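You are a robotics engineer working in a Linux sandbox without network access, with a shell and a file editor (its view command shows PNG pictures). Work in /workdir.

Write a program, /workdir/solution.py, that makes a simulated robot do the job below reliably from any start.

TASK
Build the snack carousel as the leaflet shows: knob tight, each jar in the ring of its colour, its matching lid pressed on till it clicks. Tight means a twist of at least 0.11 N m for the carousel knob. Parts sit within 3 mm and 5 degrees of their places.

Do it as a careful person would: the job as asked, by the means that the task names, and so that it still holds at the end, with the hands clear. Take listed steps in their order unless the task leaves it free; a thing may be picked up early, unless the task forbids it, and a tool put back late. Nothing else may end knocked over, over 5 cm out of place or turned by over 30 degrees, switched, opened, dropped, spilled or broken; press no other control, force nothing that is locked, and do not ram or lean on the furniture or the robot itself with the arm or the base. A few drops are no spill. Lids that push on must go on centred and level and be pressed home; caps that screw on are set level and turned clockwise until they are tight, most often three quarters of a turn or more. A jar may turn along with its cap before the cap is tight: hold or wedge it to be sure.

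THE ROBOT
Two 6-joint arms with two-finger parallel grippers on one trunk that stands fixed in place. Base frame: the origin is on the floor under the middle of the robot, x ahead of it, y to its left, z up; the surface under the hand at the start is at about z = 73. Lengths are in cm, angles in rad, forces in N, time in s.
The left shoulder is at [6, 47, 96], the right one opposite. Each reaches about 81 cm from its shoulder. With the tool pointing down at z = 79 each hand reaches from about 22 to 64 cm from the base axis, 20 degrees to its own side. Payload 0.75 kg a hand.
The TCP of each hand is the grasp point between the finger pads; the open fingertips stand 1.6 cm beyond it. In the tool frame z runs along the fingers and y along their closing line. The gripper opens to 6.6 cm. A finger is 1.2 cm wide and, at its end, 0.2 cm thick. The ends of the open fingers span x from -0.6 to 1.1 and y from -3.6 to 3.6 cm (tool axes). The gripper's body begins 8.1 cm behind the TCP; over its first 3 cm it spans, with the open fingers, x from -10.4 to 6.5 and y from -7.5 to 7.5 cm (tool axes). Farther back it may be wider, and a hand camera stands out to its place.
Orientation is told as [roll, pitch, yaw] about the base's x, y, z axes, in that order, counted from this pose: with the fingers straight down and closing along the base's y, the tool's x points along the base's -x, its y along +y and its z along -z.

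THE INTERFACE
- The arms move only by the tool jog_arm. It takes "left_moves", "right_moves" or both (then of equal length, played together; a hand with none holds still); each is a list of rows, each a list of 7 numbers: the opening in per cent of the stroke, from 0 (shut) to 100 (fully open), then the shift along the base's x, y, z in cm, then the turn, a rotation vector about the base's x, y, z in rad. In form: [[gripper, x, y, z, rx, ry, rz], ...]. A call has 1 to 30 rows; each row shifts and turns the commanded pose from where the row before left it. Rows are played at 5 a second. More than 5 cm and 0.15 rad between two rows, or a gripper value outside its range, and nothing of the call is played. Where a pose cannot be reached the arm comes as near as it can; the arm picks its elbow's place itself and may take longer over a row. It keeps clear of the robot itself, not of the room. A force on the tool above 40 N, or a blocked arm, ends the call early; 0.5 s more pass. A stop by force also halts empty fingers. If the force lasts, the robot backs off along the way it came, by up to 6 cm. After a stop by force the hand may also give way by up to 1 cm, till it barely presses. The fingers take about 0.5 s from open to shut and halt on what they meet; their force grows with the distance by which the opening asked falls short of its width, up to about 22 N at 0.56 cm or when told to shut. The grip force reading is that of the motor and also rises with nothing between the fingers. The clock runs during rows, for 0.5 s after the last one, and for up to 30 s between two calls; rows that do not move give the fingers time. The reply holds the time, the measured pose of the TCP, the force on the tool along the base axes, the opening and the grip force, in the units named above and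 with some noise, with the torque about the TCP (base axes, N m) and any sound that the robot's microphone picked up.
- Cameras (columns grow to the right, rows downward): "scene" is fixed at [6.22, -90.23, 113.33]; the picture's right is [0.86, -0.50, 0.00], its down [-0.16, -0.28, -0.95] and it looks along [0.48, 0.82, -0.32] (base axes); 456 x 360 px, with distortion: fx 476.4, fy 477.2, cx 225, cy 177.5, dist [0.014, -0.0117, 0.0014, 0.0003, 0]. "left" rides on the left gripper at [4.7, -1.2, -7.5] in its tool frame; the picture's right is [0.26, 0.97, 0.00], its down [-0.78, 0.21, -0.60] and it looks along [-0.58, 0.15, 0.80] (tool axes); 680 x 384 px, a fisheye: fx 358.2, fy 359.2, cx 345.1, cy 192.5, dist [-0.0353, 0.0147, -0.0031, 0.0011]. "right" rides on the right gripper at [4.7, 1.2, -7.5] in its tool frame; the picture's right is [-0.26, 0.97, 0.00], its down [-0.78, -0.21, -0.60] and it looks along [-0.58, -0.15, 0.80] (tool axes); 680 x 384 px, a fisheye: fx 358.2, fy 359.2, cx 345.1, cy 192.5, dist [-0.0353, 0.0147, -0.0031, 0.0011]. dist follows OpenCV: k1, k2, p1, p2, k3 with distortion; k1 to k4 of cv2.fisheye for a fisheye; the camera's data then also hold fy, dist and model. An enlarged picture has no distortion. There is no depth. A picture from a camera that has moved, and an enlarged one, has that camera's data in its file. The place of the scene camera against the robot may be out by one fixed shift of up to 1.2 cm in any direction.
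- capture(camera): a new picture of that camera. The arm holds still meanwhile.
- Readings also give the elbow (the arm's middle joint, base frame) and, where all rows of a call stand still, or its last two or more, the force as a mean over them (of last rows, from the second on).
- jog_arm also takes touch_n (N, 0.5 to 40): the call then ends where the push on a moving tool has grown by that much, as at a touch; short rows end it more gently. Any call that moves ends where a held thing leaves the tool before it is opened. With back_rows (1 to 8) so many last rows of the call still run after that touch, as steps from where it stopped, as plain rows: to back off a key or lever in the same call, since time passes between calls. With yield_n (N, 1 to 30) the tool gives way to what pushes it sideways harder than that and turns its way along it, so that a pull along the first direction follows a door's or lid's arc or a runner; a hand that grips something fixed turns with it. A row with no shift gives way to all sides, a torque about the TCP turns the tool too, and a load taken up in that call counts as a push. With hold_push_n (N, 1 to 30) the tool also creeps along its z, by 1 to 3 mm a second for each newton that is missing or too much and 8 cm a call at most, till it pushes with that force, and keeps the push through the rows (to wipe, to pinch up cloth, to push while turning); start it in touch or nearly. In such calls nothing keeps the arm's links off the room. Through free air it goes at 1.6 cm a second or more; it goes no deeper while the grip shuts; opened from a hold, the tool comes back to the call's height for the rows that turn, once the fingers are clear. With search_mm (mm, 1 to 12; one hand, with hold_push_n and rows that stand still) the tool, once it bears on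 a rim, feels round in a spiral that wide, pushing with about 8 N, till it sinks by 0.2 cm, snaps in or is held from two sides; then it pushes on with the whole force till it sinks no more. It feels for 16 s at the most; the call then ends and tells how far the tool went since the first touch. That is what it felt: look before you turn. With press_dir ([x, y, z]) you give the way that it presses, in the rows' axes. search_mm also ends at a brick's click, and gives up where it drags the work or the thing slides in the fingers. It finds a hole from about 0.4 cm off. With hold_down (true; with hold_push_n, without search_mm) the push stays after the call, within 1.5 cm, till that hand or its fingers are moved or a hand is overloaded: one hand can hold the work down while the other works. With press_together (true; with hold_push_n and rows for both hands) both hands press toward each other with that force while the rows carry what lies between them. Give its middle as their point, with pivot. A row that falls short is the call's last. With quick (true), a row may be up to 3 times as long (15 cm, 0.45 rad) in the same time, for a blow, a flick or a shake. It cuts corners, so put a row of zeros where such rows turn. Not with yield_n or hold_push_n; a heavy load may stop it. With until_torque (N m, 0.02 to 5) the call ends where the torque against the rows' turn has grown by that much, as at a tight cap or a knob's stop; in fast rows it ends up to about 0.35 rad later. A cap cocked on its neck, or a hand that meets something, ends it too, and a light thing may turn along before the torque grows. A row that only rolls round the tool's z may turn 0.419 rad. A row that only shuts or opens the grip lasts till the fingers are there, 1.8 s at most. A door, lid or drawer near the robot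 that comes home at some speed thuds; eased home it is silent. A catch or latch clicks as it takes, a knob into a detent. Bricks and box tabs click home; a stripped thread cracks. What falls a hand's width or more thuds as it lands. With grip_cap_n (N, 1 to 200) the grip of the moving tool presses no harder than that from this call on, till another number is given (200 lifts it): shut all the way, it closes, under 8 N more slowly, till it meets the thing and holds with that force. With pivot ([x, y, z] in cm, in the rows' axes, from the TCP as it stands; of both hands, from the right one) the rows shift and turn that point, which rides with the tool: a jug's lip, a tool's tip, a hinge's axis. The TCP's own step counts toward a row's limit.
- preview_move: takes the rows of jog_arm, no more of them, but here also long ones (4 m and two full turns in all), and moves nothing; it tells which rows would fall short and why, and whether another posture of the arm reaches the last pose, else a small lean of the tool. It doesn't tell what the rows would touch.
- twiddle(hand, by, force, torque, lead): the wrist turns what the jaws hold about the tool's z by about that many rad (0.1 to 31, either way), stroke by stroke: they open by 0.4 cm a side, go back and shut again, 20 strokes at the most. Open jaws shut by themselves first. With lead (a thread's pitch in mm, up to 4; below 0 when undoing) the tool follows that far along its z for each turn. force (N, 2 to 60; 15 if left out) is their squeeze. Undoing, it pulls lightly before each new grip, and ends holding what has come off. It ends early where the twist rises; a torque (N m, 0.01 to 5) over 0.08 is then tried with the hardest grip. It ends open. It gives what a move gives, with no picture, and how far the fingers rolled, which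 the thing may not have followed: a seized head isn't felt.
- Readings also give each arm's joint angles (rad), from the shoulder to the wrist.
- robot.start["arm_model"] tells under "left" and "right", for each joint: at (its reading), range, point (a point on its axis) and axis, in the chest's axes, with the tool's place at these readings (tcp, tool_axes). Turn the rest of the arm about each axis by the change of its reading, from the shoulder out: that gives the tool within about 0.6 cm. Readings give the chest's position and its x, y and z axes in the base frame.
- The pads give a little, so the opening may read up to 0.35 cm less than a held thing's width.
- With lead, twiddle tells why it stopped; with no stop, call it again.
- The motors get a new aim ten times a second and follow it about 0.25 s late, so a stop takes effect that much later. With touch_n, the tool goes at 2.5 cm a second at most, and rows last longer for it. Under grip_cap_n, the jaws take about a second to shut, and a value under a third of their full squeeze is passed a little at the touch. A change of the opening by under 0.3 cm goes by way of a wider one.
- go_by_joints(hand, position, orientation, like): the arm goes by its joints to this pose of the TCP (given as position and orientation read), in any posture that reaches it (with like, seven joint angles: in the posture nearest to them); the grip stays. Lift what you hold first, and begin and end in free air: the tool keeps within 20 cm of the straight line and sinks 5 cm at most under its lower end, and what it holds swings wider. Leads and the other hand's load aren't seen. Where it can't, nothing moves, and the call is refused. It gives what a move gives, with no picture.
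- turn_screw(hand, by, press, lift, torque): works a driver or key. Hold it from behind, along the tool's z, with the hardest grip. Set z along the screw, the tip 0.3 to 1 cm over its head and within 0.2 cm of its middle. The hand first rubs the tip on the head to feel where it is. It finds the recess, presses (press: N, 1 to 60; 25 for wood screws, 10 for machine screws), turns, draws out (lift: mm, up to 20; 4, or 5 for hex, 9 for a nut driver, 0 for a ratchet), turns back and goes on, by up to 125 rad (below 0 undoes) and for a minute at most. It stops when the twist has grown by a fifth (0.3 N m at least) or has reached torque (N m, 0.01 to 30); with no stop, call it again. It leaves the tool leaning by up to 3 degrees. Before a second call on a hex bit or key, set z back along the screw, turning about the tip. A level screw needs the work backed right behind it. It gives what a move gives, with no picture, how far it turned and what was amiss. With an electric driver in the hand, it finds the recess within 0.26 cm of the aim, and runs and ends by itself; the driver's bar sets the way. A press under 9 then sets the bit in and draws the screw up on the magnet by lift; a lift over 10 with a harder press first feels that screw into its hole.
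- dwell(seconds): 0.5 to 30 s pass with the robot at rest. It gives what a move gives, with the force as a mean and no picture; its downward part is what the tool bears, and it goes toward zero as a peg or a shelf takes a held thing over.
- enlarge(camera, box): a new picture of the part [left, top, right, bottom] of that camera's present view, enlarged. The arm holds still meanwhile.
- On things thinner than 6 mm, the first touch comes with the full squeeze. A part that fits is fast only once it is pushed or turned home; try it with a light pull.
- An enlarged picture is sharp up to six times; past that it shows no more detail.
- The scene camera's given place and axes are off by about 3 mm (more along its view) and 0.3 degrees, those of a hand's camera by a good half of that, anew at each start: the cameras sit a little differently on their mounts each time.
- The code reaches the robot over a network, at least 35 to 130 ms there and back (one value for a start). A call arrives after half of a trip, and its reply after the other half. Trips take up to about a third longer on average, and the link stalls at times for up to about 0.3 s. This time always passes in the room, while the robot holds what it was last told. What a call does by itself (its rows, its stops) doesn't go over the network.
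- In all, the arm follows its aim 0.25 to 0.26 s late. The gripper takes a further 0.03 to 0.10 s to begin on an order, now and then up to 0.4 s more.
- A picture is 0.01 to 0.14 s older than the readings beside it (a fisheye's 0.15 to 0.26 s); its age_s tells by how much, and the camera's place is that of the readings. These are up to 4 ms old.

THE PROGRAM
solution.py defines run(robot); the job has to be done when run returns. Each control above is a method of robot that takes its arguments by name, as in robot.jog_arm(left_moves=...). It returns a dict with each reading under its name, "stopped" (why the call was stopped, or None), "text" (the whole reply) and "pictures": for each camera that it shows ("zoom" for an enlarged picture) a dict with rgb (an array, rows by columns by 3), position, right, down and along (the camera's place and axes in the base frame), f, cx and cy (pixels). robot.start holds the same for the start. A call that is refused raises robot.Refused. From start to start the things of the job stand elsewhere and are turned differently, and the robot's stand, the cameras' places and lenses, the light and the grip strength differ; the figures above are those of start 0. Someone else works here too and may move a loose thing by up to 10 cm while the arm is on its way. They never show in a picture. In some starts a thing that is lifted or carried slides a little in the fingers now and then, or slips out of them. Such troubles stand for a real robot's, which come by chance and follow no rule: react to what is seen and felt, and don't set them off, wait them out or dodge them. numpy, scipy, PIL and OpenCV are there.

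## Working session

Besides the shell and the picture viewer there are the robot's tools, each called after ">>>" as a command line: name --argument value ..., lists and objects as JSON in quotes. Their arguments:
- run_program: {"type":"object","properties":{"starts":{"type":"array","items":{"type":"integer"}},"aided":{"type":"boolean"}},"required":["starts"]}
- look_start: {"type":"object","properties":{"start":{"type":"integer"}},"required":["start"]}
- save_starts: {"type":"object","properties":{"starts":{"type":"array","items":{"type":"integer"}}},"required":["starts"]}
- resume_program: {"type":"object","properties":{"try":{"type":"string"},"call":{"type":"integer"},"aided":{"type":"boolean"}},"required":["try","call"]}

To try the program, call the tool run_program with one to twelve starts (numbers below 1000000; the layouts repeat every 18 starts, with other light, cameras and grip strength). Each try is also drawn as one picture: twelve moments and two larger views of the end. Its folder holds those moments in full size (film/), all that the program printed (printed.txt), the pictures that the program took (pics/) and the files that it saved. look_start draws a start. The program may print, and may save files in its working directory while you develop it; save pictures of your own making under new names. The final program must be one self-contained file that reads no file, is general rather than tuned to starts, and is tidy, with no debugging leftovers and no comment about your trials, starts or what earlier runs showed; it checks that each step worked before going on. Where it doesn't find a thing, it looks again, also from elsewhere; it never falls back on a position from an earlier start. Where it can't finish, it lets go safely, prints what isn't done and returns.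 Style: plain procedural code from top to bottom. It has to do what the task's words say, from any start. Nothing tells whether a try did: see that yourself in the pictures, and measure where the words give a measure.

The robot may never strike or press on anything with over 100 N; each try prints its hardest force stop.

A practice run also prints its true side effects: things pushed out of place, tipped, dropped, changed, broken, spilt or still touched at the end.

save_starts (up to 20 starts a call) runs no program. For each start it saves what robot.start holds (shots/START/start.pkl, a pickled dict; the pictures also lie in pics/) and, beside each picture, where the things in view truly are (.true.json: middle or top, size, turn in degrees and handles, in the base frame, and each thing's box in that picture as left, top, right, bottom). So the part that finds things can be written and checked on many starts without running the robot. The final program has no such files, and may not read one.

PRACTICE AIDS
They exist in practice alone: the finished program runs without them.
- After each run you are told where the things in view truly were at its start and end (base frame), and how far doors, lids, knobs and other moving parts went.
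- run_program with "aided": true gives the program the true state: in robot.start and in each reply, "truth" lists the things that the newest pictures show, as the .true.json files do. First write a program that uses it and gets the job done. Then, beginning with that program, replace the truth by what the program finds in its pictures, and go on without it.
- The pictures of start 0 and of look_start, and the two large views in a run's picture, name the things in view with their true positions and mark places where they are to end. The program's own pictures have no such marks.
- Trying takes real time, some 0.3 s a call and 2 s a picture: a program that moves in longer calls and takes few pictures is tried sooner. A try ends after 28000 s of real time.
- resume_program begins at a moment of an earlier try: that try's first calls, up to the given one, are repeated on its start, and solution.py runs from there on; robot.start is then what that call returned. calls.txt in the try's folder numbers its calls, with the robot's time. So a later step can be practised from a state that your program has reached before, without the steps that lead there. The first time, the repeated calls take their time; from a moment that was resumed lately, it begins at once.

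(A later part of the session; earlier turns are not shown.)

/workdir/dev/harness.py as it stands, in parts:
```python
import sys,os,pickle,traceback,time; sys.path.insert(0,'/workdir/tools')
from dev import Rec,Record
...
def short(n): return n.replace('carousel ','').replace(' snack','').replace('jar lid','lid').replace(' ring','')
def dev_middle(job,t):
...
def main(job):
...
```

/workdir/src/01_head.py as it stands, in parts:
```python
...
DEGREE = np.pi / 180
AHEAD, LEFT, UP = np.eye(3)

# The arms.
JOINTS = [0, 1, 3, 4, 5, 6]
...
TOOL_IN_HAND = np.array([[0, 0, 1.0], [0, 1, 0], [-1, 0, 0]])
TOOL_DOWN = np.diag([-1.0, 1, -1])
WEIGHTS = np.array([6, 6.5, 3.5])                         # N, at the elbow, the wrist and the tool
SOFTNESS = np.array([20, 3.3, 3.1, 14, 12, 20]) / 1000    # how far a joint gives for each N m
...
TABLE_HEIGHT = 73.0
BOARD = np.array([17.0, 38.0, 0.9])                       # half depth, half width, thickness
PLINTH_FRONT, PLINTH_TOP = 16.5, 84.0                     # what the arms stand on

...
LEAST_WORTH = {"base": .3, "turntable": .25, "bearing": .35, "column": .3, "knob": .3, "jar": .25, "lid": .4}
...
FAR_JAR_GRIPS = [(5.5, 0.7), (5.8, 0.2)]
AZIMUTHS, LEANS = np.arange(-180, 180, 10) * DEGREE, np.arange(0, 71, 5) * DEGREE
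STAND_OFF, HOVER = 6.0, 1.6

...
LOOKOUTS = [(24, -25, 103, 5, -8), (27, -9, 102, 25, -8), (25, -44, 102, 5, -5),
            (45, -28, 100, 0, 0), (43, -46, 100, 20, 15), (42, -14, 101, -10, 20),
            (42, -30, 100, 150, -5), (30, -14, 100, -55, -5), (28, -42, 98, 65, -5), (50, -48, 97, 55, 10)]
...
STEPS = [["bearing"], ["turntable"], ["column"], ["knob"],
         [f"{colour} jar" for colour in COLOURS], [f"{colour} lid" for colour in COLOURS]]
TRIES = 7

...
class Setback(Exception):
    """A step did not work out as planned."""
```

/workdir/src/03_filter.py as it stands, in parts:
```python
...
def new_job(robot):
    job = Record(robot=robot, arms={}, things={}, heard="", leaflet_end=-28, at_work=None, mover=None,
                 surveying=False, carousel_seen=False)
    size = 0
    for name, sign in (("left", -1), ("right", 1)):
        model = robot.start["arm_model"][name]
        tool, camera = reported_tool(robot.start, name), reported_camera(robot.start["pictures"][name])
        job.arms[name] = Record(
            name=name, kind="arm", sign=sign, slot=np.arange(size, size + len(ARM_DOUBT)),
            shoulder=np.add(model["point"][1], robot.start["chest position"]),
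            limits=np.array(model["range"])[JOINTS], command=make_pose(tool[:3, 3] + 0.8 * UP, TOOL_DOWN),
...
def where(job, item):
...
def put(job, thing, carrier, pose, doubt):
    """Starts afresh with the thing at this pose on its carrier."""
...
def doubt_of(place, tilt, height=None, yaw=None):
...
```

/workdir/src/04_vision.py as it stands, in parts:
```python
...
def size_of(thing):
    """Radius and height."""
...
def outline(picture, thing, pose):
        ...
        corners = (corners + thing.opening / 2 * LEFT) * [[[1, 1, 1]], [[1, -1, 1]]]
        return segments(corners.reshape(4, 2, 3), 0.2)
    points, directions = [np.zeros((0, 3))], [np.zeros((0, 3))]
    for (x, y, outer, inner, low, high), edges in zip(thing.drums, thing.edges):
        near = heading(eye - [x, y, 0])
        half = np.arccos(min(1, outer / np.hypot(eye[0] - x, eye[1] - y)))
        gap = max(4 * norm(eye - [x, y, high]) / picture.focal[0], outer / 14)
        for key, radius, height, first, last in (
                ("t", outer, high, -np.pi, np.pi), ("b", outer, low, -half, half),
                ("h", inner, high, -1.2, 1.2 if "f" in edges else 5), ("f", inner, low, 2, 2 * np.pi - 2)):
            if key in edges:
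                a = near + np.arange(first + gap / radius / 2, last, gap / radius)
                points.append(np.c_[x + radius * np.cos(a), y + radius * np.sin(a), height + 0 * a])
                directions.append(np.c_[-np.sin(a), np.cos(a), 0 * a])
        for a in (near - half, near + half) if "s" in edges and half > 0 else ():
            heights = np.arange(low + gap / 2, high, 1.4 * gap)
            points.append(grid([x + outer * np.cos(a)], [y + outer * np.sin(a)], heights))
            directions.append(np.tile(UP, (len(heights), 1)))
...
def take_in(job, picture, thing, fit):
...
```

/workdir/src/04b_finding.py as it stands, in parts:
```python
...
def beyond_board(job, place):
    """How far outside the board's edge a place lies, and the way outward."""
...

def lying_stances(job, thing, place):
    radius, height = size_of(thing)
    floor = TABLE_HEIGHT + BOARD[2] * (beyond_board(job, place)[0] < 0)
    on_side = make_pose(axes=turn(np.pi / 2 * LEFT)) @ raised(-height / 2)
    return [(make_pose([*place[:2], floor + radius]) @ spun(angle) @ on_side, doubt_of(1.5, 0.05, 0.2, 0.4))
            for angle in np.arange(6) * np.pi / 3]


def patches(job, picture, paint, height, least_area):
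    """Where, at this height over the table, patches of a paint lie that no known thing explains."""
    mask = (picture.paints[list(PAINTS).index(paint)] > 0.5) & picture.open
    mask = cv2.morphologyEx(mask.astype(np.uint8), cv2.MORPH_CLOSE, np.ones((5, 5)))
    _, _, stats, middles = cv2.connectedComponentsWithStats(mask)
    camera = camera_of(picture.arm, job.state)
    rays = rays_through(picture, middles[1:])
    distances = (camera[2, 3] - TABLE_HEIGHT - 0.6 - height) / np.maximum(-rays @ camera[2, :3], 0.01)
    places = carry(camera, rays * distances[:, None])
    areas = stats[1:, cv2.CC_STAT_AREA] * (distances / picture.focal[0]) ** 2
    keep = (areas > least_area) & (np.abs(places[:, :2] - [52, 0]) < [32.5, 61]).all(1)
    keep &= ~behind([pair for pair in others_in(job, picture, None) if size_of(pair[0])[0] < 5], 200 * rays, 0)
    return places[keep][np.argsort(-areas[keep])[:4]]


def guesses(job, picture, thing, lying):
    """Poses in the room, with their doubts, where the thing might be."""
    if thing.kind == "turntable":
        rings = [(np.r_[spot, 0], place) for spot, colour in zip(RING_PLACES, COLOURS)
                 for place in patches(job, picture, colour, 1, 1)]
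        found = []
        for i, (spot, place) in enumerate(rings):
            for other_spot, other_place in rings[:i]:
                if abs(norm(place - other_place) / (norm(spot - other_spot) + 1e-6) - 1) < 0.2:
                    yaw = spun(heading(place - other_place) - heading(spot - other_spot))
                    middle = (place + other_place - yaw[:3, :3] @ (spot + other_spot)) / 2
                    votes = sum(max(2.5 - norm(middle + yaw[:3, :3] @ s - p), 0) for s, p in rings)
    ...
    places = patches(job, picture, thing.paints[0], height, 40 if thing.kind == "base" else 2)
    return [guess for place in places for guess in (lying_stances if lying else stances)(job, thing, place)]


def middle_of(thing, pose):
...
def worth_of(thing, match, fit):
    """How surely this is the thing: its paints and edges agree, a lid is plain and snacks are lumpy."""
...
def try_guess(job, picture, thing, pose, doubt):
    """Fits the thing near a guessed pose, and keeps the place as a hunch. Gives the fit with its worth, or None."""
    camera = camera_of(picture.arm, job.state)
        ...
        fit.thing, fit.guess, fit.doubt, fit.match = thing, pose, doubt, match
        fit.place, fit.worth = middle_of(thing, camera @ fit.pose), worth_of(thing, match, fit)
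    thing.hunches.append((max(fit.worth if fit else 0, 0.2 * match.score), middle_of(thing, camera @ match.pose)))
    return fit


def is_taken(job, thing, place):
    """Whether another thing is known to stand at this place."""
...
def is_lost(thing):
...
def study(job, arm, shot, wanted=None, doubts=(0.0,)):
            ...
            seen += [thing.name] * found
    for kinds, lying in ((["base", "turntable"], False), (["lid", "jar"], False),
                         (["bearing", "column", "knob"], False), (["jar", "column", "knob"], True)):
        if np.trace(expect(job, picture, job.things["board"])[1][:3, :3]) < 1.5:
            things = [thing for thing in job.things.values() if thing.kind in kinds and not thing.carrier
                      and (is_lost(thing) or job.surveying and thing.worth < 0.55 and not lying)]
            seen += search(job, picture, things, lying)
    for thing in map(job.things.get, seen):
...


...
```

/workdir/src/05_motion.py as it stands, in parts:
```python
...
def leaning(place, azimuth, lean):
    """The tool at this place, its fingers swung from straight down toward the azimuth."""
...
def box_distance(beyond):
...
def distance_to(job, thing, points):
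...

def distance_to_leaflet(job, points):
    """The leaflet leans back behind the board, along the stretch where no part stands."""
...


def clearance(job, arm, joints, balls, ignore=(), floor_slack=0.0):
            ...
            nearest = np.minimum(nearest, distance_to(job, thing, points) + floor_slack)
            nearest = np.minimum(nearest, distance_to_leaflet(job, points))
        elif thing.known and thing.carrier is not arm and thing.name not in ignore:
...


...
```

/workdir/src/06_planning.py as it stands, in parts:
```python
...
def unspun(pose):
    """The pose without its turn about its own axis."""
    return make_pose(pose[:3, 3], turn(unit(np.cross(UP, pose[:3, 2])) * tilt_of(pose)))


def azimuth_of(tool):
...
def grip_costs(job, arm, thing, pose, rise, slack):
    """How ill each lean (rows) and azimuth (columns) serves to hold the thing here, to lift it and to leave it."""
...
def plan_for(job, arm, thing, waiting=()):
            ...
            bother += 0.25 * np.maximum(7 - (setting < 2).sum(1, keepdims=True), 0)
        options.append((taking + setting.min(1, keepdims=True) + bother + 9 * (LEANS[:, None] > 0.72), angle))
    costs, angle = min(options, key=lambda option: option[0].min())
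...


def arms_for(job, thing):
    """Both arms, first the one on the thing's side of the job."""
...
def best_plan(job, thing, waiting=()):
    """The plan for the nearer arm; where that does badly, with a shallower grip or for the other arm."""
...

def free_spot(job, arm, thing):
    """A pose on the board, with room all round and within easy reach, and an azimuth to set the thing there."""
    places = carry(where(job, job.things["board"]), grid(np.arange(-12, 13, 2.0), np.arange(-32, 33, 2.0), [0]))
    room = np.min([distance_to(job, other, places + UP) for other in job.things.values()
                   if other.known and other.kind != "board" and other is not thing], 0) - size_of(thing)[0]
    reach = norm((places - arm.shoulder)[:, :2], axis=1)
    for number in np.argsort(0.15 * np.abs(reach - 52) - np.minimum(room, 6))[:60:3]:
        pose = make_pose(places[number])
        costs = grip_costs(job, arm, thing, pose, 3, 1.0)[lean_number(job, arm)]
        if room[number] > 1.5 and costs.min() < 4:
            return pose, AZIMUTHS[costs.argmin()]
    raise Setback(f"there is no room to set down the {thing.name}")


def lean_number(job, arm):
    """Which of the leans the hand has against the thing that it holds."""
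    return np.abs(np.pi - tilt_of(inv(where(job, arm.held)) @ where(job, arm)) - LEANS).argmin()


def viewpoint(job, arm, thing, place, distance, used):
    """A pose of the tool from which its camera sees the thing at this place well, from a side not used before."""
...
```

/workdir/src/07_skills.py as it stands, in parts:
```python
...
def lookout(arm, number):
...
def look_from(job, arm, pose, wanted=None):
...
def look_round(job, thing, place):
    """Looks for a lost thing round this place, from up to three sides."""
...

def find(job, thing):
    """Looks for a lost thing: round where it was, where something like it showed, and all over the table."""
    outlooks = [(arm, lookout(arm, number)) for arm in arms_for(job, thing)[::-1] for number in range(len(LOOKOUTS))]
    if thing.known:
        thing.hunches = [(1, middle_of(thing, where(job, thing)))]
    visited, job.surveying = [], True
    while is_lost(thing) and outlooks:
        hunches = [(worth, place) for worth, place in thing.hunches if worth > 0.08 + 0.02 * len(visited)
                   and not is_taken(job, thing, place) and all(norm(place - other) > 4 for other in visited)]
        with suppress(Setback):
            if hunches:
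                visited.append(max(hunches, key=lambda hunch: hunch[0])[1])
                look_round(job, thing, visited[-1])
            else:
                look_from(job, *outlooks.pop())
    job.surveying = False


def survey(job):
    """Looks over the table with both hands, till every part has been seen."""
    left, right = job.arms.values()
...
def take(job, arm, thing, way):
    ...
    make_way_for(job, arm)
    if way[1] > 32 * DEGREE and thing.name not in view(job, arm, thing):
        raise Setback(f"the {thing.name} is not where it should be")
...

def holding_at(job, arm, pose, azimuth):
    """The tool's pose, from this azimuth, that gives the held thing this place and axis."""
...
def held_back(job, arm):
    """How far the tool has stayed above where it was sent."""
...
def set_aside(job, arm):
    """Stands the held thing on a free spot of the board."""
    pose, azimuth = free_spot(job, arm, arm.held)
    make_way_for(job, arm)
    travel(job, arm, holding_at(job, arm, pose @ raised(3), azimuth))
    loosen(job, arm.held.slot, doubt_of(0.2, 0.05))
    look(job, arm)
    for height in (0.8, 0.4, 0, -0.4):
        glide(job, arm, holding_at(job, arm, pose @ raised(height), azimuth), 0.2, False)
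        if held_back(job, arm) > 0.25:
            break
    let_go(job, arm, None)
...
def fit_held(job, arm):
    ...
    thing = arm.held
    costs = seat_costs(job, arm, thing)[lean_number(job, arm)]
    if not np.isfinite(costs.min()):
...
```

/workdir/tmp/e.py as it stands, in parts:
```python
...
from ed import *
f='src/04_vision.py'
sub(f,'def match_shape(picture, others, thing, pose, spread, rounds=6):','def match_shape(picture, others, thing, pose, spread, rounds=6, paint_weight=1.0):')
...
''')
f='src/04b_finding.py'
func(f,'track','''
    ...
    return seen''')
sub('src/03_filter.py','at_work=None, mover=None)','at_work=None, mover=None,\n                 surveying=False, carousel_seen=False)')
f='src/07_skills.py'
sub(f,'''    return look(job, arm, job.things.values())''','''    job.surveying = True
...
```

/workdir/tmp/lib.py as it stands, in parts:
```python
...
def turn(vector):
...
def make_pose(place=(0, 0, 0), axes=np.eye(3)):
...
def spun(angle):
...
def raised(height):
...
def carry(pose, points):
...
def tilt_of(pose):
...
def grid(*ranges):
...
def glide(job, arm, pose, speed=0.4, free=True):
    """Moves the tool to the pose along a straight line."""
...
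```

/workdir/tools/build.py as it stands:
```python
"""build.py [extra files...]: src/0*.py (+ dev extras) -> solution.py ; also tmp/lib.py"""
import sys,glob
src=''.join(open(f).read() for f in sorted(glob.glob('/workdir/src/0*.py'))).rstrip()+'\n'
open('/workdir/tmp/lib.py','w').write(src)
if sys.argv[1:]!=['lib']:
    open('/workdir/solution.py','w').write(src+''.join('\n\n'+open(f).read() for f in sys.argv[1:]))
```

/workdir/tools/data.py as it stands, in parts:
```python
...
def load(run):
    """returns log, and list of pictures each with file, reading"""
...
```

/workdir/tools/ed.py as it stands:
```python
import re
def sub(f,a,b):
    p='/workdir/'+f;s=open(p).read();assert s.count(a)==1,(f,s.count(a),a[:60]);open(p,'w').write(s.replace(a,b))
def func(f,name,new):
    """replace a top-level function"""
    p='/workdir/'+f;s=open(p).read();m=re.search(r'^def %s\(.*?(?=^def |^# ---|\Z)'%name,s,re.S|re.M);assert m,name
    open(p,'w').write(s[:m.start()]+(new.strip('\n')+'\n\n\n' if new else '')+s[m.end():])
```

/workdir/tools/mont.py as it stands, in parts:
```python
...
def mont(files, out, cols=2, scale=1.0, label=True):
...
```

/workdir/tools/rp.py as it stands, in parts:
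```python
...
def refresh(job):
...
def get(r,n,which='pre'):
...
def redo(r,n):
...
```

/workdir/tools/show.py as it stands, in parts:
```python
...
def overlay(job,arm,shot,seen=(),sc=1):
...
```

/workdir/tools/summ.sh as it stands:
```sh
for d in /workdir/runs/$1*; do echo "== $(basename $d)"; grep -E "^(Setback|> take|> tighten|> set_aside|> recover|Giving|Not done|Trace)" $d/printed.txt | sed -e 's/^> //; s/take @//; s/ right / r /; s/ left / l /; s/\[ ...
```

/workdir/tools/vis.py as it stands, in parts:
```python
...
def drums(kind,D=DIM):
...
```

```bash
cd /workdir/tools && export OMP_NUM_THREADS=1 && cat > /tmp/e1.py <<'E'
import sys; sys.path.insert(0,'/workdir/tools')
from ed import *
sub('src/01_head.py','AZIMUTHS, LEANS = np.arange(-180, 180, 10) * DEGREE, np.arange(0, 71, 5) * DEGREE\n',
'AZIMUTHS = np.arange(-180, 180, 10) * DEGREE\nLEANS = np.r_[0:71:5, 90:131:20, -130:-49:20] * DEGREE    # against its axis; the last ones are for fallen parts\n')
sub('src/01_head.py','PLINTH_FRONT, PLINTH_TOP =','LEAFLET_SIDE = 19.0                                       # it reaches at least so far to either side\nPLINTH_FRONT, PLINTH_TOP =')
func('src/04b_finding.py','lying_stances','''
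def fallen_stances(job, thing, place):
    """The thing on its side, pointing every way, and on its head."""
    radius, height = size_of(thing)
    spot = make_pose([*place[:2], TABLE_HEIGHT + BOARD[2] * (beyond_board(job, place)[0] < 0)])
    on_side = make_pose(radius * UP, turn(np.pi / 2 * LEFT)) @ raised(-height / 2)
    doubt = doubt_of(1.5, 0.25 if thing.kind == "knob" else 0.05, 0.2, 0.4)
    found = [(spot @ spun(angle) @ on_side, doubt) for angle in np.arange(6) * np.pi / 3]
    return found + [(spot @ raised(height) @ OVERTURNED, doubt_of(1.5, 0.01, 0.1, 0.1))] * (thing.kind != "column")
''')
sub('src/01_head.py','TOOL_DOWN = np.diag([-1.0, 1, -1])\n','TOOL_DOWN = OVERTURNED[:3, :3]\n')
sub('src/01_head.py','AHEAD, LEFT, UP = np.eye(3)\n','AHEAD, LEFT, UP = np.eye(3)\nOVERTURNED = np.diag([-1.0, 1, -1, 1])\n')
sub('src/04b_finding.py','''    return places[keep][np.argsort''','''    keep &= distance_to_leaflet(job, np.linspace(camera[:3, 3], places, 20), -LEAFLET_SIDE).min(0) > -1
    return places[keep][np.argsort''')
sub('src/04b_finding.py','def guesses(job, picture, thing, lying):','def guesses(job, picture, thing, fallen):')
sub('src/04b_finding.py','(lying_stances if lying else stances)','(fallen_stances if fallen else stances)')
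sub('src/04b_finding.py','''        fit.place, fit.worth = middle_of(thing, camera @ fit.pose), worth_of(thing, match, fit)
''','''        fit.place = middle_of(thing, camera @ fit.pose)
        fit.worth = worth_of(thing, match, fit) - 0.1 * (tilt_of(pose) > 1)
''')
func('src/04b_finding.py','search','''
def candidates(job, picture, thing):
    """Fits of the thing wherever its paint shows: upright and, unless one of those is sure, fallen over."""
    fits = [try_guess(job, picture, thing, *guess) for guess in guesses(job, picture, thing, False)]
    if is_lost(thing) and thing.kind in ("jar", "column", "knob") and not any(fit and fit.worth > 0.55 for fit in fits):
        fits += [try_guess(job, picture, thing, *guess) for guess in guesses(job, picture, thing, True)]
    return filter(None, fits)


def search(job, picture, things):
    """Looks for these things all over the picture. Takes in those that show more plainly than before."""
    fits = [fit for thing in things for fit in candidates(job, picture, thing)]
    found = []
    for fit in sorted(fits, key=lambda fit: -fit.worth):
        thing = fit.thing
        least = max(LEAST_WORTH[thing.kind], 0 if is_lost(thing) else thing.worth + 0.04)
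        if fit.worth > least and thing.name not in found and not is_taken(job, thing, fit.place):
            pose = make_pose((fit.place - middle_of(thing, fit.guess)) * [1, 1, 0]) @ fit.guess
            near_edge = -2 < beyond_board(job, pose[:3, 3])[0] < thing.drums[0, 2] + 1
            put(job, thing, None, pose, fit.doubt + near_edge * doubt_of(0, 0.06 * (thing.drums[0, 2] > 2), 0.4))
            take_in(job, picture, thing, fit)
            thing.worth = fit.worth
            found.append(thing.name)
    return found
''')
sub('src/04b_finding.py','''    for kinds, lying in ((["base", "turntable"], False), (["lid", "jar"], False),
                         (["bearing", "column", "knob"], False), (["jar", "column", "knob"], True)):
''','''    for kinds in (["base", "turntable"], ["lid", "jar"], ["bearing", "column", "knob"]):
''')
sub('src/04b_finding.py','''thing.worth < 0.55 and not lying)]
            seen += search(job, picture, things, lying)''','''thing.worth < 0.55)]
            seen += search(job, picture, things)''')
func('src/05_motion.py','distance_to_leaflet','''
def distance_to_leaflet(job, points, right_end):
    """The leaflet leans back behind the board."""
    x, y, z = np.moveaxis(carry(inv(where(job, job.things["board"])), points), -1, 0)
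    return box_distance(np.stack([0.89 * (18 - x) + 0.45 * z, right_end - y, y - LEAFLET_SIDE - 9, z - 29], -1))


def leaflet_end(job):
    """How far to the right the leaflet may reach: not to where a part has stood."""
    to_board = inv(where(job, job.things["board"]))
    places = [(to_board @ where(job, thing))[:2, 3] for thing in job.things.values()
              if not is_lost(thing) and thing.carrier is None]
    job.leaflet_end = max([job.leaflet_end] + [y + 6.5 for x, y in places if x > 19 and y < -LEAFLET_SIDE])
    return job.leaflet_end
''')
sub('src/05_motion.py','distance_to_leaflet(job, points))','distance_to_leaflet(job, points, leaflet_end(job)))')
sub('src/03_filter.py','leaflet_end=-28, at_work=None, mover=None,\n                 surveying','leaflet_end=-LEAFLET_SIDE - 9, at_work=None,\n                 mover=None, surveying')
sub('src/06_planning.py','''    """The pose without its turn about its own axis."""
''','''    """The pose without its turn about its own axis."""
    if tilt_of(pose) > 2.6:
        return unspun(pose @ OVERTURNED) @ OVERTURNED
''')
sub('src/06_planning.py','9 * (LEANS[:, None] > 0.72)','9 * (np.abs(LEANS[:, None]) > 0.72)')
func('src/06_planning.py','free_spot','''
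def free_spot(job, arm, thing):
    """A pose on the board, upright if the grip allows, with room all round, and an azimuth to set the thing there."""
    places = carry(where(job, job.things["board"]), grid(np.arange(-12, 13, 2.0), np.arange(-32, 33, 2.0), [0]))
    room = np.min([distance_to(job, other, places + UP) for other in job.things.values()
                   if other.known and other.kind != "board" and other is not thing], 0) - size_of(thing)[0]
    reach = norm((places - arm.shoulder)[:, :2], axis=1)
    order = np.argsort(0.15 * np.abs(reach - 52) - np.minimum(room, 6))
    places = places[order[room[order] > 1.5]]
    lying = [pose for place in places[:180:15] for pose, _ in fallen_stances(job, thing, place)[:6]]
    for pose in [*make_pose(places[:60:3]), *lying]:
        costs = grip_costs(job, arm, thing, pose, 3, 1.0)
        if costs[lean_number(job, arm)].min() < 4 and costs[np.abs(LEANS) < 1].min() < 4:
            return pose, AZIMUTHS[costs[lean_number(job, arm)].argmin()]
    raise Setback(f"there is no room to set down the {thing.name}")
''')
func('src/06_planning.py','lean_number','''
def lean_number(job, arm):
    """Which of the leans the hand has against the thing that it holds."""
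    tool = inv(where(job, arm.held)) @ where(job, arm)
    return np.abs(np.arctan2(-tool[2, 0], -tool[2, 2]) - LEANS).argmin()
''')
sub('src/07_skills.py','if way[1] > 32 * DEGREE','if abs(way[1]) > 32 * DEGREE')
sub('src/07_skills.py','''    """Stands the held thing on a free spot of the board."""''','''    """Puts the held thing on a free spot of the board."""''')
sub('src/07_skills.py','pose @ raised(3), azimuth','raised(3) @ pose, azimuth')
sub('src/07_skills.py','''holding_at(job, arm, pose @ raised(height), azimuth), 0.2''','''holding_at(job, arm, raised(height) @ pose, azimuth), 0.2''')
func('src/07_skills.py','find','''
def find(job, thing):
    """Looks for a lost thing: round where it was, where something like it showed, and all over the table."""
    outlooks = [(arm, lookout(arm, number)) for arm in arms_for(job, thing)[::-1] for number in range(len(LOOKOUTS))]
    hunches, visited = [], []
    if thing.known:
        hunches, thing.hunches = [(1, middle_of(thing, where(job, thing)))], []
    job.surveying = True
    while is_lost(thing) and outlooks:
        hunches += [(worth, place) for worth, place in thing.hunches if worth > 0.08 + 0.02 * len(visited)
                    and not is_taken(job, thing, place) and all(norm(place - other) > 4 for other in visited)]
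        with suppress(Setback):
            if hunches:
                visited.append(max(hunches, key=lambda hunch: hunch[0])[1])
                look_round(job, thing, visited[-1])
            else:
                look_from(job, *outlooks.pop())
        hunches = []
    job.surveying = False
''')
sub('src/04_vision.py','''                ("t", outer, high, -np.pi, np.pi), ("b", outer, low, -half, half),
''','''                ("t", outer, high, -np.pi, np.pi), ("b", outer, low, -half, half if eye[2] > low else 2 * np.pi - half),
''')
E
python3 /tmp/e1.py && cd .. && python3 tools/build.py lib && cd tools && cat > /tmp/t.py <<'E'
import sys; sys.path.insert(0,'/workdir/tools')
from rp import *
ims=[]
for r,ns,name in (('025_start15',(229,231,233,251,253),'knob'),('025_start10',(114,116,118),'column')):
  for n in ns:
    job,arm,shot,seen,tr=redo(r,n);t=job.things[name];print(r,n,seen,t.worth,where(job,t)[:3,3],tilt_of(where(job,t))/DEGREE)
    if n in(231,233,251,253): ims.append(overlay(job,arm,shot,seen,1))
    if n==253:
        p=best_plan(job,t);print(p.cost,np.array(p.way)/DEGREE,p.in_two_goes)
mont(ims,'/workdir/tmp/a.png',2,1)
for l in LEANS: 
    T=leaning([0,0,0],.4,l);assert abs(np.arctan2(-T[2,0],-T[2,2])-l)<1e-6
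E
python3 /tmp/t.py
```

```text
025_start15 229 ['board', 'base', 'turntable', 'red lid', 'yellow lid', 'green lid', 'blue lid', 'purple lid', 'red jar', 'yellow jar', 'green jar', 'blue jar', 'purple jar', 'column'] 0.4195396821676929 [31.88 16.03 73.9 ] 0.0
025_start15 231 ['board', 'turntable', 'red lid', 'yellow jar'] 0.4195396821676929 [31.88 16.03 73.9 ] 0.0
025_start15 233 ['board', 'turntable', 'yellow jar', 'column', 'knob'] 0.4071745768590932 [28.52 24.17 76.92] 179.852900478734
025_start15 251 ['board', 'turntable', 'column', 'knob'] 0.31543607973478593 [28.38 23.7  73.9 ] 0.002349410249304156
025_start15 253 ['board', 'knob'] 0.3622155088564969 [28.51 23.82 77.2 ] 179.8767200326852
10.517145493410155 [ 160. -130.] True
025_start10 114 ['board', 'base', 'turntable', 'red lid', 'green lid', 'blue lid', 'green jar', 'blue jar', 'purple jar'] 0.6478843987234455 [38.37  2.89 73.9 ] 0.0
025_start10 116 ['board'] 0.6478843987234455 [38.37  2.89 73.9 ] 0.0
025_start10 118 ['board', 'turntable'] 0.6478843987234455 [38.37  2.89 73.9 ] 0.0
```

View /workdir/tmp/a.png

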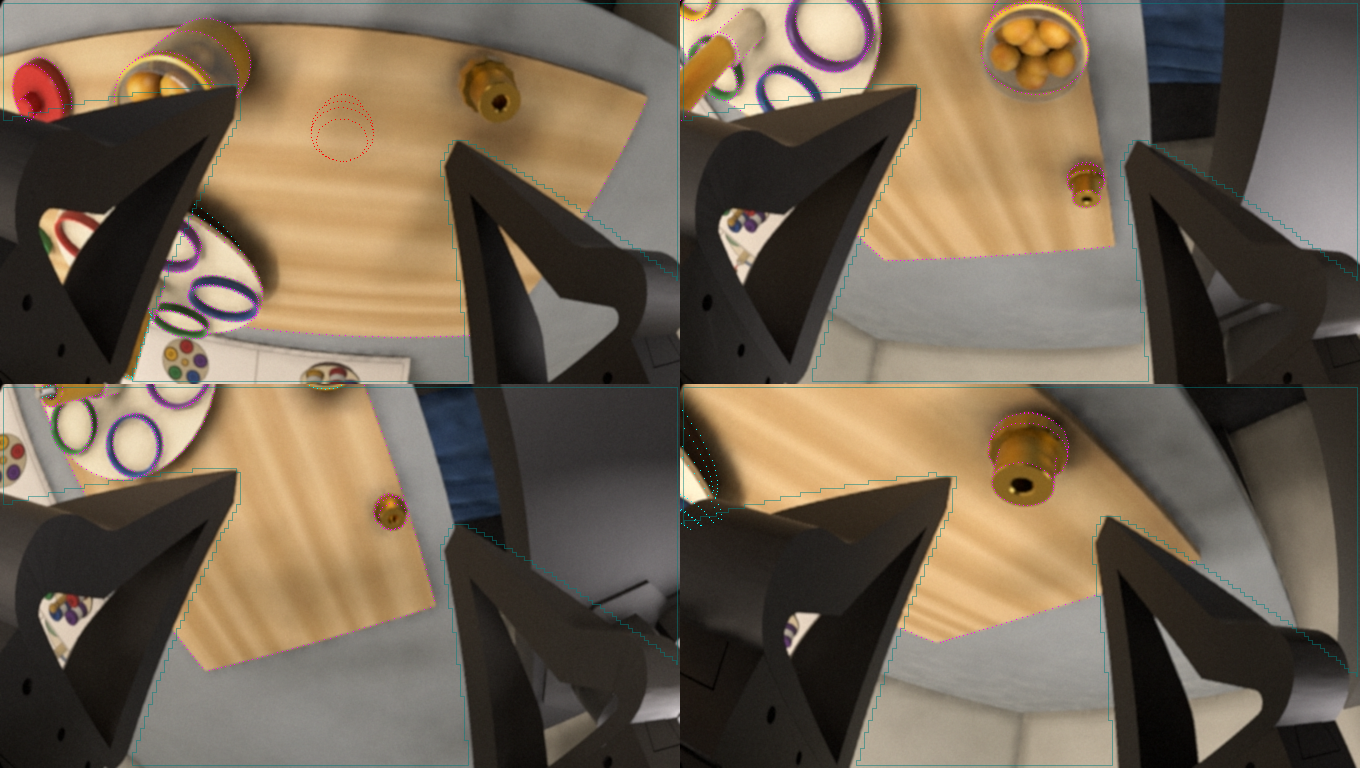

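```bash
cd /workdir && export OMP_NUM_THREADS=1 && cat > /tmp/e1.py <<'E'
import sys; sys.path.insert(0,'/workdir/tools')
from ed import *
sub('src/04b_finding.py','- 0.1 * (tilt_of(pose) > 1)','- (tilt_of(pose) > 1) * (0.03 if thing.known else 0.1)')
sub('src/01_head.py','TRIES = 7','TRIES = 9')
E
python3 /tmp/e1.py
cat > dev/res.py <<'E'
RESUME=('025_start15',226);STEPS=[['knob']]
def tighten(job,arm,knob): raise Exception('enough')
_take=take
def take(job,arm,thing,way):
    tr=[t for n,k,r in job.robot.log for t in r.get('truth',[]) if short(t['name'])==thing.name]
    if tr: print('   believed',dev_middle(job,thing),'tilt %.0f'%(tilt_of(where(job,thing))/DEGREE),'true',tr[-1]['centre'],tr[-1]['tilt'])
    return _take(job,arm,thing,way)
E
python3 tools/build.py dev/harness.py dev/res.py
```

```text
(no output)
```

>>> resume_program --try "025_start15" --call 226 --aided true

```text
start 15: the program ran to its end; ended at 610 s after 57 calls; force stops 0; side effects: none; picture: runs/026_start15/film.png
truly, at the start (base frame, cm): carousel base middle [47.0, 0.0, 81.0], turned -90.0 degrees; bearing ring middle [28.0, 39.5, 74.0], turned 138.0 degrees; carousel turntable middle [48.0, 24.5, 75.8], turned -65.0 degrees; carousel column middle [23.4, 30.1, 76.0], turned -177.0 degrees; red snack jar middle [51.2, -32.2, 77.4], turned 147.0 degrees; yellow snack jar middle [28.7, 7.8, 77.4], turned 38.0 degrees; green snack jar middle [72.2, -23.0, 76.5], turned -163.0 degrees; blue snack jar middle [39.1, -46.9, 76.5], turned 26.0 degrees; purple snack jar middle [51.2, -42.9, 76.5], turned -73.0 degrees; carousel knob middle [27.3, 19.5, 75.5], turned -174.0 degrees; red jar lid middle [30.1, -6.7, 75.2], turned 119.0 degrees; yellow jar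 lid middle [27.1, -30.0, 75.2], turned -88.0 degrees; green jar lid middle [48.1, -19.6, 75.2], turned -107.0 degrees; blue jar lid middle [68.5, -37.4, 74.3], turned 132.0 degrees; purple jar lid middle [35.3, -20.8, 75.2], turned 83.0 degrees; carousel board middle [43.5, 0.0, 73.4], turned -90.0 degrees
truly, at the end (base frame, cm): carousel base middle [47.0, 0.0, 81.0], turned -90.0 degrees; carousel turntable middle [47.0, 0.0, 78.7], turned -47.0 degrees; carousel column middle [47.0, 0.0, 83.6], turned -60.0 degrees; red snack jar middle [51.2, -32.2, 77.4], turned 147.0 degrees; yellow snack jar middle [28.7, 7.8, 77.4], turned 38.0 degrees; green snack jar middle [72.2, -23.0, 76.5], turned -163.0 degrees; blue snack jar middle [39.1, -46.9, 76.5], turned 26.0 degrees; purple snack jar middle [51.2, -42.9, 76.5], turned -73.0 degrees; carousel knob middle [47.0, 0.0, 89.1], turned -98.0 degrees; red jar lid middle [30.1, -6.7, 75.2], turned 119.0 degrees; yellow jar lid middle [27.1, -30.0, 75.2], turned -88.0 degrees; green jar lid middle [48.1, -19.6, 75.2], turned -107.0 degrees; blue jar lid middle [68.5, -37.4, 74.3], turned 132.0 degrees; purple jar lid middle [35.3, -20.8, 75.2], turned 83.0 degrees; carousel board middle [43.5, 0.0, 73.4], turned -90.0 degrees; carousel leaflet middle [76.0, 6.4, 86.3], turned -95.0 degrees
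> advance @226 
  look 229 l bo ba tu reli yeli grli blli puli reja yeja grja blja puja co | miss ['knob']
  look 231 l bo tu reli yeja | miss ['knob']
  look 233 l bo tu yeja co kn | miss []
   believed [28.51 24.19 75.27] tilt 180 true [28.3, 23.7, 75.5] 180
> take @233 left knob [ 160. -130.]
  look 235 l bo yeja kn | miss []
  look 238 l bo reli yeli yeja kn | miss []
  look 240 l bo reli kn | miss []
> set_aside @243 left
  look 246 l kn | miss []
> advance @249 
   believed [53.91 26.13 76.67] tilt 90 true [53.8, 25.9, 75.6] 90
> take @249 left knob [50. 35.]
  look 252 l bo ba tu kn | miss []
  look 254 l bo kn | miss []
Setback: the knob stands otherwise than planned.
> recover @254
  look 257 l bo ba kn | miss []
> advance @257 
   believed [54.1  26.   75.44] tilt 90 true [53.8, 25.9, 75.6] 90
> take @257 left knob [60. 40.]
  look 259 l bo ba tu kn | miss []
  look 261 l bo kn | miss []
  look 263 l bo kn | miss []
> advance @266 
> bring_over @266 left 10.0
  look 269 l kn bo tu grja | miss []
  look 271 l kn bo tu grja | miss []
< bring_over misfit [0.04 2.08 0.33] lag -0.02  err [0.14 0.13 0.08] tilt 0
  look 279 l kn bo tu grja co | miss []
< ease_down misfit [0.03 0.89 0.44] lag 0.15  err [0.04 0.01 0.09] tilt 1
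> advance @283 
Traceback (most recent call last):
  File "solution.py", line 1776, in run
    try: main(job)
         ~~~~^^^^^
  File "solution.py", line 1803, in main
    build(job)
    ~~~~~^^^^^
  File "solution.py", line 1727, in build
    fit_all(job, names)
    ~~~~~~~^^^^^^^^^^^^
  File "solution.py", line 1702, in fit_all
    advance(job, waiting)
    ~~~~~~~^^^^^^^^^^^^^^
  File "solution.py", line 1789, in g
    r=f(job,*a,**k)
  File "solution.py", line 1663, in advance
    tighten(job, job.arms["left"], knob)
    ~~~~~~~^^^^^^^^^^^^^^^^^^^^^^^^^^^^^
  File "solution.py", line 1807, in tighten
    def tighten(job,arm,knob): raise Exception('enough')
                               ^^^^^^^^^^^^^^^^^^^^^^^^^
Exception: enough
```

```bash
cd /workdir && export OMP_NUM_THREADS=1 && cat > /tmp/t.py <<'E'
import glob,json,pickle
seen={}
def add(s,tr):
    for t in tr:
        if 'leaflet' in t['name']: seen[s%18]=(t['centre'],t['size'],t['yaw'])
for f in glob.glob('/workdir/shots/*/pics/*.true.json'):
    d=json.load(open(f));d=d if isinstance(d,list) else d.get('things',[])
    add(int(f.split('/')[3]),d)
for f in glob.glob('/workdir/runs/02*/log.pkl'):
    for n,k,r in pickle.load(open(f,'rb')): add(int(f.split('start')[1].split('/')[0]),r.get('truth',[]))
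for s in sorted(seen): print(s,seen[s])
E
python3 /tmp/t.py
cat > /tmp/e1.py <<'E'
import sys; sys.path.insert(0,'/workdir/tools')
from ed import *
sub('src/07_skills.py','''    for height in (0.8, 0.4, 0, -0.4):
        glide(job, arm, holding_at(job, arm, raised(height) @ pose, azimuth), 0.2, False)
        if held_back(job, arm) > 0.25:
''','''    for height in (0.9, 0.4, 0, -0.4):
        glide(job, arm, holding_at(job, arm, raised(height) @ pose, azimuth), 0.2, height > 0.5)
        if held_back(job, arm) > 0.3 + height / 4:
''')
sub('dev/res.py',"RESUME=('025_start15',226);STEPS=[['knob']]","RESUME=('025_start10',114);STEPS=[['column']]")
E
python3 /tmp/e1.py;python3 tools/build.py dev/harness.py dev/res.py; cd tools; cat > /tmp/t.py <<'E'
import sys; sys.path.insert(0,'/workdir/tools')
from rp import *
job=refresh(pickle.load(open('/workdir/runs/025_start10/jobs/go466.pkl','rb')));t=job.things['green jar'];print(where(job,t).round(2))
p=best_plan(job,t);print(p.cost,np.array(p.way)/DEGREE,p.in_two_goes,p.pinch,job.leaflet_end)
E
python3 /tmp/t.py
```

```text
0 ([75.0, 6.3, 86.3], [42.0, 19.3, 26.5], -85.0)
1 ([72.2, 4.8, 86.3], [42.0, 19.3, 26.5], -91.0)
2 ([68.4, 12.7, 86.3], [42.0, 19.3, 26.5], -87.0)
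3 ([81.4, 1.6, 86.3], [42.0, 19.3, 26.5], -84.0)
5 ([75.7, 3.5, 86.3], [42.0, 19.3, 26.5], -88.0)
6 ([78.5, 5.9, 86.3], [42.0, 19.3, 26.5], -88.0)
7 ([76.0, -1.8, 86.3], [42.0, 19.3, 26.5], -83.0)
8 ([73.7, 2.3, 86.3], [42.0, 19.3, 26.5], -93.0)
10 ([72.3, 8.3, 86.3], [42.0, 19.3, 26.5], -90.0)
12 ([79.6, 14.6, 86.3], [42.0, 19.3, 26.5], -95.0)
14 ([79.4, 0.1, 86.3], [42.0, 19.3, 26.5], -91.0)
15 ([76.0, 6.4, 86.3], [42.0, 19.3, 26.5], -95.0)
17 ([80.7, 4.0, 86.3], [42.0, 19.3, 26.5], -85.0)
[[  0.05  -0.04   1.    68.96]
 [  0.     1.     0.04 -23.49]
 [ -1.    -0.     0.05  75.59]
 [  0.     0.     0.     1.  ]]
13.724918367316162 [-160. -130.] True (4.6, 1.2) -10.797619500719414
```

>>> resume_program --try "025_start10" --call 114 --aided true

```text
start 10: the program ran to its end; ended at 272 s after 34 calls; force stops 0; side effects: none; picture: runs/027_start10/film.png
truly, at the start (base frame, cm): carousel base middle [47.0, 0.0, 81.0], turned -90.0 degrees; bearing ring middle [28.1, 18.5, 74.3], turned -113.0 degrees; carousel turntable middle [49.5, 28.8, 75.8], turned 176.0 degrees; carousel column middle [33.1, 5.3, 76.9], turned 25.0 degrees; red snack jar middle [36.4, -36.6, 77.4], turned -94.0 degrees; yellow snack jar middle [27.9, -28.7, 77.4], turned -100.0 degrees; green snack jar middle [65.1, -25.9, 76.5], turned -92.0 degrees; blue snack jar middle [47.3, -25.2, 77.4], turned -78.0 degrees; purple snack jar middle [51.1, -33.8, 77.4], turned -31.0 degrees; carousel knob middle [28.8, 28.1, 75.5], turned -6.0 degrees; red jar lid middle [27.9, -5.9, 75.2], turned -113.0 degrees; yellow jar lid middle [36.0, -26.6, 75.2], turned 75.0 degrees; green jar lid middle [49.3, -45.2, 74.3], turned 132.0 degrees; blue jar lid middle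 [68.5, -40.9, 74.3], turned 7.0 degrees; purple jar lid middle [28.8, -17.8, 75.2], turned -110.0 degrees; carousel board middle [43.5, 0.0, 73.4], turned -90.0 degrees
truly, at the end (base frame, cm): carousel base middle [47.0, 0.0, 81.0], turned -90.0 degrees; carousel turntable middle [47.0, 0.0, 78.6], turned -164.0 degrees; carousel column middle [47.0, 0.0, 83.6], turned 4.0 degrees; red snack jar middle [36.4, -36.6, 77.4], turned -94.0 degrees; yellow snack jar middle [27.9, -28.7, 77.4], turned -100.0 degrees; green snack jar middle [65.1, -25.9, 76.5], turned -92.0 degrees; blue snack jar middle [47.3, -25.2, 77.4], turned -78.0 degrees; purple snack jar middle [51.1, -33.8, 77.4], turned -31.0 degrees; carousel knob middle [28.8, 28.1, 75.5], turned -6.0 degrees; red jar lid middle [27.9, -5.9, 75.2], turned -113.0 degrees; yellow jar lid middle [36.0, -26.6, 75.2], turned 75.0 degrees; green jar lid middle [49.3, -45.2, 74.3], turned 132.0 degrees; blue jar lid middle [68.5, -40.9, 74.3], turned 7.0 degrees; purple jar lid middle [28.8, -17.8, 75.2], turned -110.0 degrees
> advance @114 
  look 116 l bo ba tu yeli grli blli reja grja blja | miss ['column']
  look 118 l bo ba tu | miss ['column']
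  look 120 l bo tu reli yeli blli puli yeja grja co | miss []
   believed [35.54  4.07 76.87] tilt 0 true [35.7, 3.8, 76.9] 0
> take @120 left column [-20.  25.]
  look 122 l bo ba tu yeli puli co | miss []
  look 124 l ba tu co | miss []
> advance @127 
> bring_over @127 left -50.0
  look 129 l co bo tu yeli grli reja blja | miss []
  look 131 l co bo tu yeli grli reja yeja blja | miss []
< bring_over misfit [0.08 7.91 0.07] lag 0.00  err [ 0.04 -0.04 -0.01] tilt 1
  look 141 l co bo tu yeli reja yeja blja | miss []
< ease_down misfit [0.03 4.89 0.21] lag -0.07  err [0.06 0.01 0.07] tilt 1
< slide_down misfit [0.08 0.18 0.43] lag 0.08  err [ 0.06 -0.01  0.06] tilt 1
  look 147 l bo tu yeli reja yeja grja blja co | miss []
< check_seated misfit [ 0.02 -0.01  0.64] lag -0.01  err [ 0.05  0.   -0.03] tilt 1
The carousel is built.
```

```bash
cd /workdir && export OMP_NUM_THREADS=1 && cat > /tmp/e1.py <<'E'
import sys; sys.path.insert(0,'/workdir/tools')
from ed import *
sub('src/01_head.py','LEAFLET_SIDE = 19.0                                       # it reaches at least so far to either side\n','LEAFLET_LEAST, LEAFLET_MOST = 19.0, 30.0                  # how far it reaches to either side\n')
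sub('src/04b_finding.py','-LEAFLET_SIDE','-LEAFLET_LEAST')
sub('src/05_motion.py','y - LEAFLET_SIDE - 9','y - LEAFLET_MOST')
sub('src/05_motion.py','y < -LEAFLET_SIDE','y < -LEAFLET_LEAST')
sub('src/03_filter.py','-LEAFLET_SIDE - 9','-LEAFLET_MOST')
sub('dev/res.py',"RESUME=('025_start10',114);STEPS=[['column']]","RESUME=('025_start10',466);STEPS=[['green jar']]\n_main=main\ndef main(job):\n    job.leaflet_end=-19;job.things['column'].known=False;job.things['column'].carrier=job.things['base'];_main(job)")
E
python3 /tmp/e1.py;python3 tools/build.py dev/harness.py dev/res.py
```

```text
(no output)
```

>>> resume_program --try "025_start10" --call 466 --aided true

```text
start 10: the program ran to its end; ended at 1043 s after 64 calls; force stops 0; side effects: none; picture: runs/028_start10/film.png
truly, at the start (base frame, cm): carousel base middle [47.0, 0.0, 81.0], turned -90.0 degrees; bearing ring middle [28.1, 18.5, 74.3], turned -113.0 degrees; carousel turntable middle [49.5, 28.8, 75.8], turned 176.0 degrees; carousel column middle [33.1, 5.3, 76.9], turned 25.0 degrees; red snack jar middle [36.4, -36.6, 77.4], turned -94.0 degrees; yellow snack jar middle [27.9, -28.7, 77.4], turned -100.0 degrees; green snack jar middle [65.1, -25.9, 76.5], turned -92.0 degrees; blue snack jar middle [47.3, -25.2, 77.4], turned -78.0 degrees; purple snack jar middle [51.1, -33.8, 77.4], turned -31.0 degrees; carousel knob middle [28.8, 28.1, 75.5], turned -6.0 degrees; red jar lid middle [27.9, -5.9, 75.2], turned -113.0 degrees; yellow jar lid middle [36.0, -26.6, 75.2], turned 75.0 degrees; green jar lid middle [49.3, -45.2, 74.3], turned 132.0 degrees; blue jar lid middle [68.5, -40.9, 74.3], turned 7.0 degrees; purple jar lid middle [28.8, -17.8, 75.2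], turned -110.0 degrees; carousel board middle [43.5, 0.0, 73.4], turned -90.0 degrees
truly, at the end (base frame, cm): carousel base middle [46.4, 0.1, 81.0], turned -94.0 degrees; carousel turntable middle [46.4, 0.1, 78.6], turned -149.0 degrees; carousel column middle [35.4, 8.0, 75.0], turned 0.0 degrees; red snack jar middle [42.8, 6.2, 80.5], turned -177.0 degrees; yellow snack jar middle [39.6, -1.5, 80.7], turned -124.0 degrees; green snack jar middle [45.8, -6.8, 80.9], turned 19.0 degrees; blue snack jar middle [52.8, -2.5, 80.8], turned 30.0 degrees; purple snack jar middle [50.9, 5.4, 80.5], turned -141.0 degrees; carousel knob middle [46.4, 0.1, 88.4], turned 97.0 degrees; red jar lid middle [27.9, -5.9, 75.2], turned -113.0 degrees; yellow jar lid middle [36.0, -26.6, 75.2], turned 75.0 degrees; green jar lid middle [49.3, -45.2, 74.3], turned 132.0 degrees; blue jar lid middle [68.5, -40.9, 74.3], turned 7.0 degrees; purple jar lid middle [28.8, -17.8, 75.2], turned -110.0 degrees
> advance @466 
   believed [ 72.45 -23.34  75.77] tilt 87 true [72.6, -23.3, 75.7] 90
> take @466 right green jar [-160. -130.]
  look 469 r bo blli grja | miss []
  look 472 r grja | miss []
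  look 474 r grja | miss []
> set_aside @477 right
  look 481 r grja bo yeli | miss []
> advance @487 
> turn_turntable @487 right -140.0
  look 490 r bo tu reli reja | miss []
> view_carousel @494 right
  look 497 r bo ba tu blli reja yeja grja blja puja kn | miss []
  look 499 r bo ba tu grli reja yeja grja | miss []
> view_carousel @503 right
  look 506 r bo ba tu blli reja yeja grja blja puja kn | miss []
   believed [ 55.5  -29.86  76.61] tilt 90 true [55.6, -29.9, 76.6] 90
> take @506 right green jar [100.  40.]
  look 508 r bo tu grli blli grja | miss []
  look 510 r grja | miss []
  look 512 r grja | miss []
> advance @515 
> bring_over @515 right 80.0
  look 518 r grja bo tu yeja blja kn | miss []
  look 520 r grja bo tu yeja blja kn | miss []
< bring_over misfit [0.04 1.27 0.06] lag -0.01  err [-0.05  0.    0.1 ] tilt 2
  look 526 r grja bo ba tu yeja kn | miss []
< ease_down misfit [0.11 0.16 0.34] lag 0.14  err [-0.09  0.07  0.06] tilt 2
  look 529 r bo ba tu reja yeja grja blja kn | miss []
< check_seated misfit [0.06 0.07 0.33] lag 0.04  err [ 0.01  0.04 -0.02] tilt 2
The carousel is built.
```

```bash
cd /workdir && cat >> dev/harness.py <<'E'
import builtins
def print(*a,**k):
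    with open('trace.txt','a') as f: builtins.print(*a,file=f)
    if str(a[0]).startswith(('Setback','Giving','Not done','The ','!!')): builtins.print(*a)
E
cat tools/summ.sh; sed -i 's/printed.txt/trace.txt/g' tools/summ.sh; python3 tools/build.py; cp solution.py tmp/solution_v2.py; awk 'length>120' solution.py; python3 tools/build.py dev/harness.py
```

```text
for d in /workdir/runs/$1*; do echo "== $(basename $d)"; grep -E "^(Setback|> take|> tighten|> set_aside|> recover|Giving|Not done|Trace)" $d/printed.txt | sed -e 's/^> //; s/take @//; s/ right / r /; s/ left / l /; s/\[ *\(-*[0-9]*\)\. *\([0-9]*\)\.\]/\1\/\2/' | tr '\n' ';'; echo; done
```

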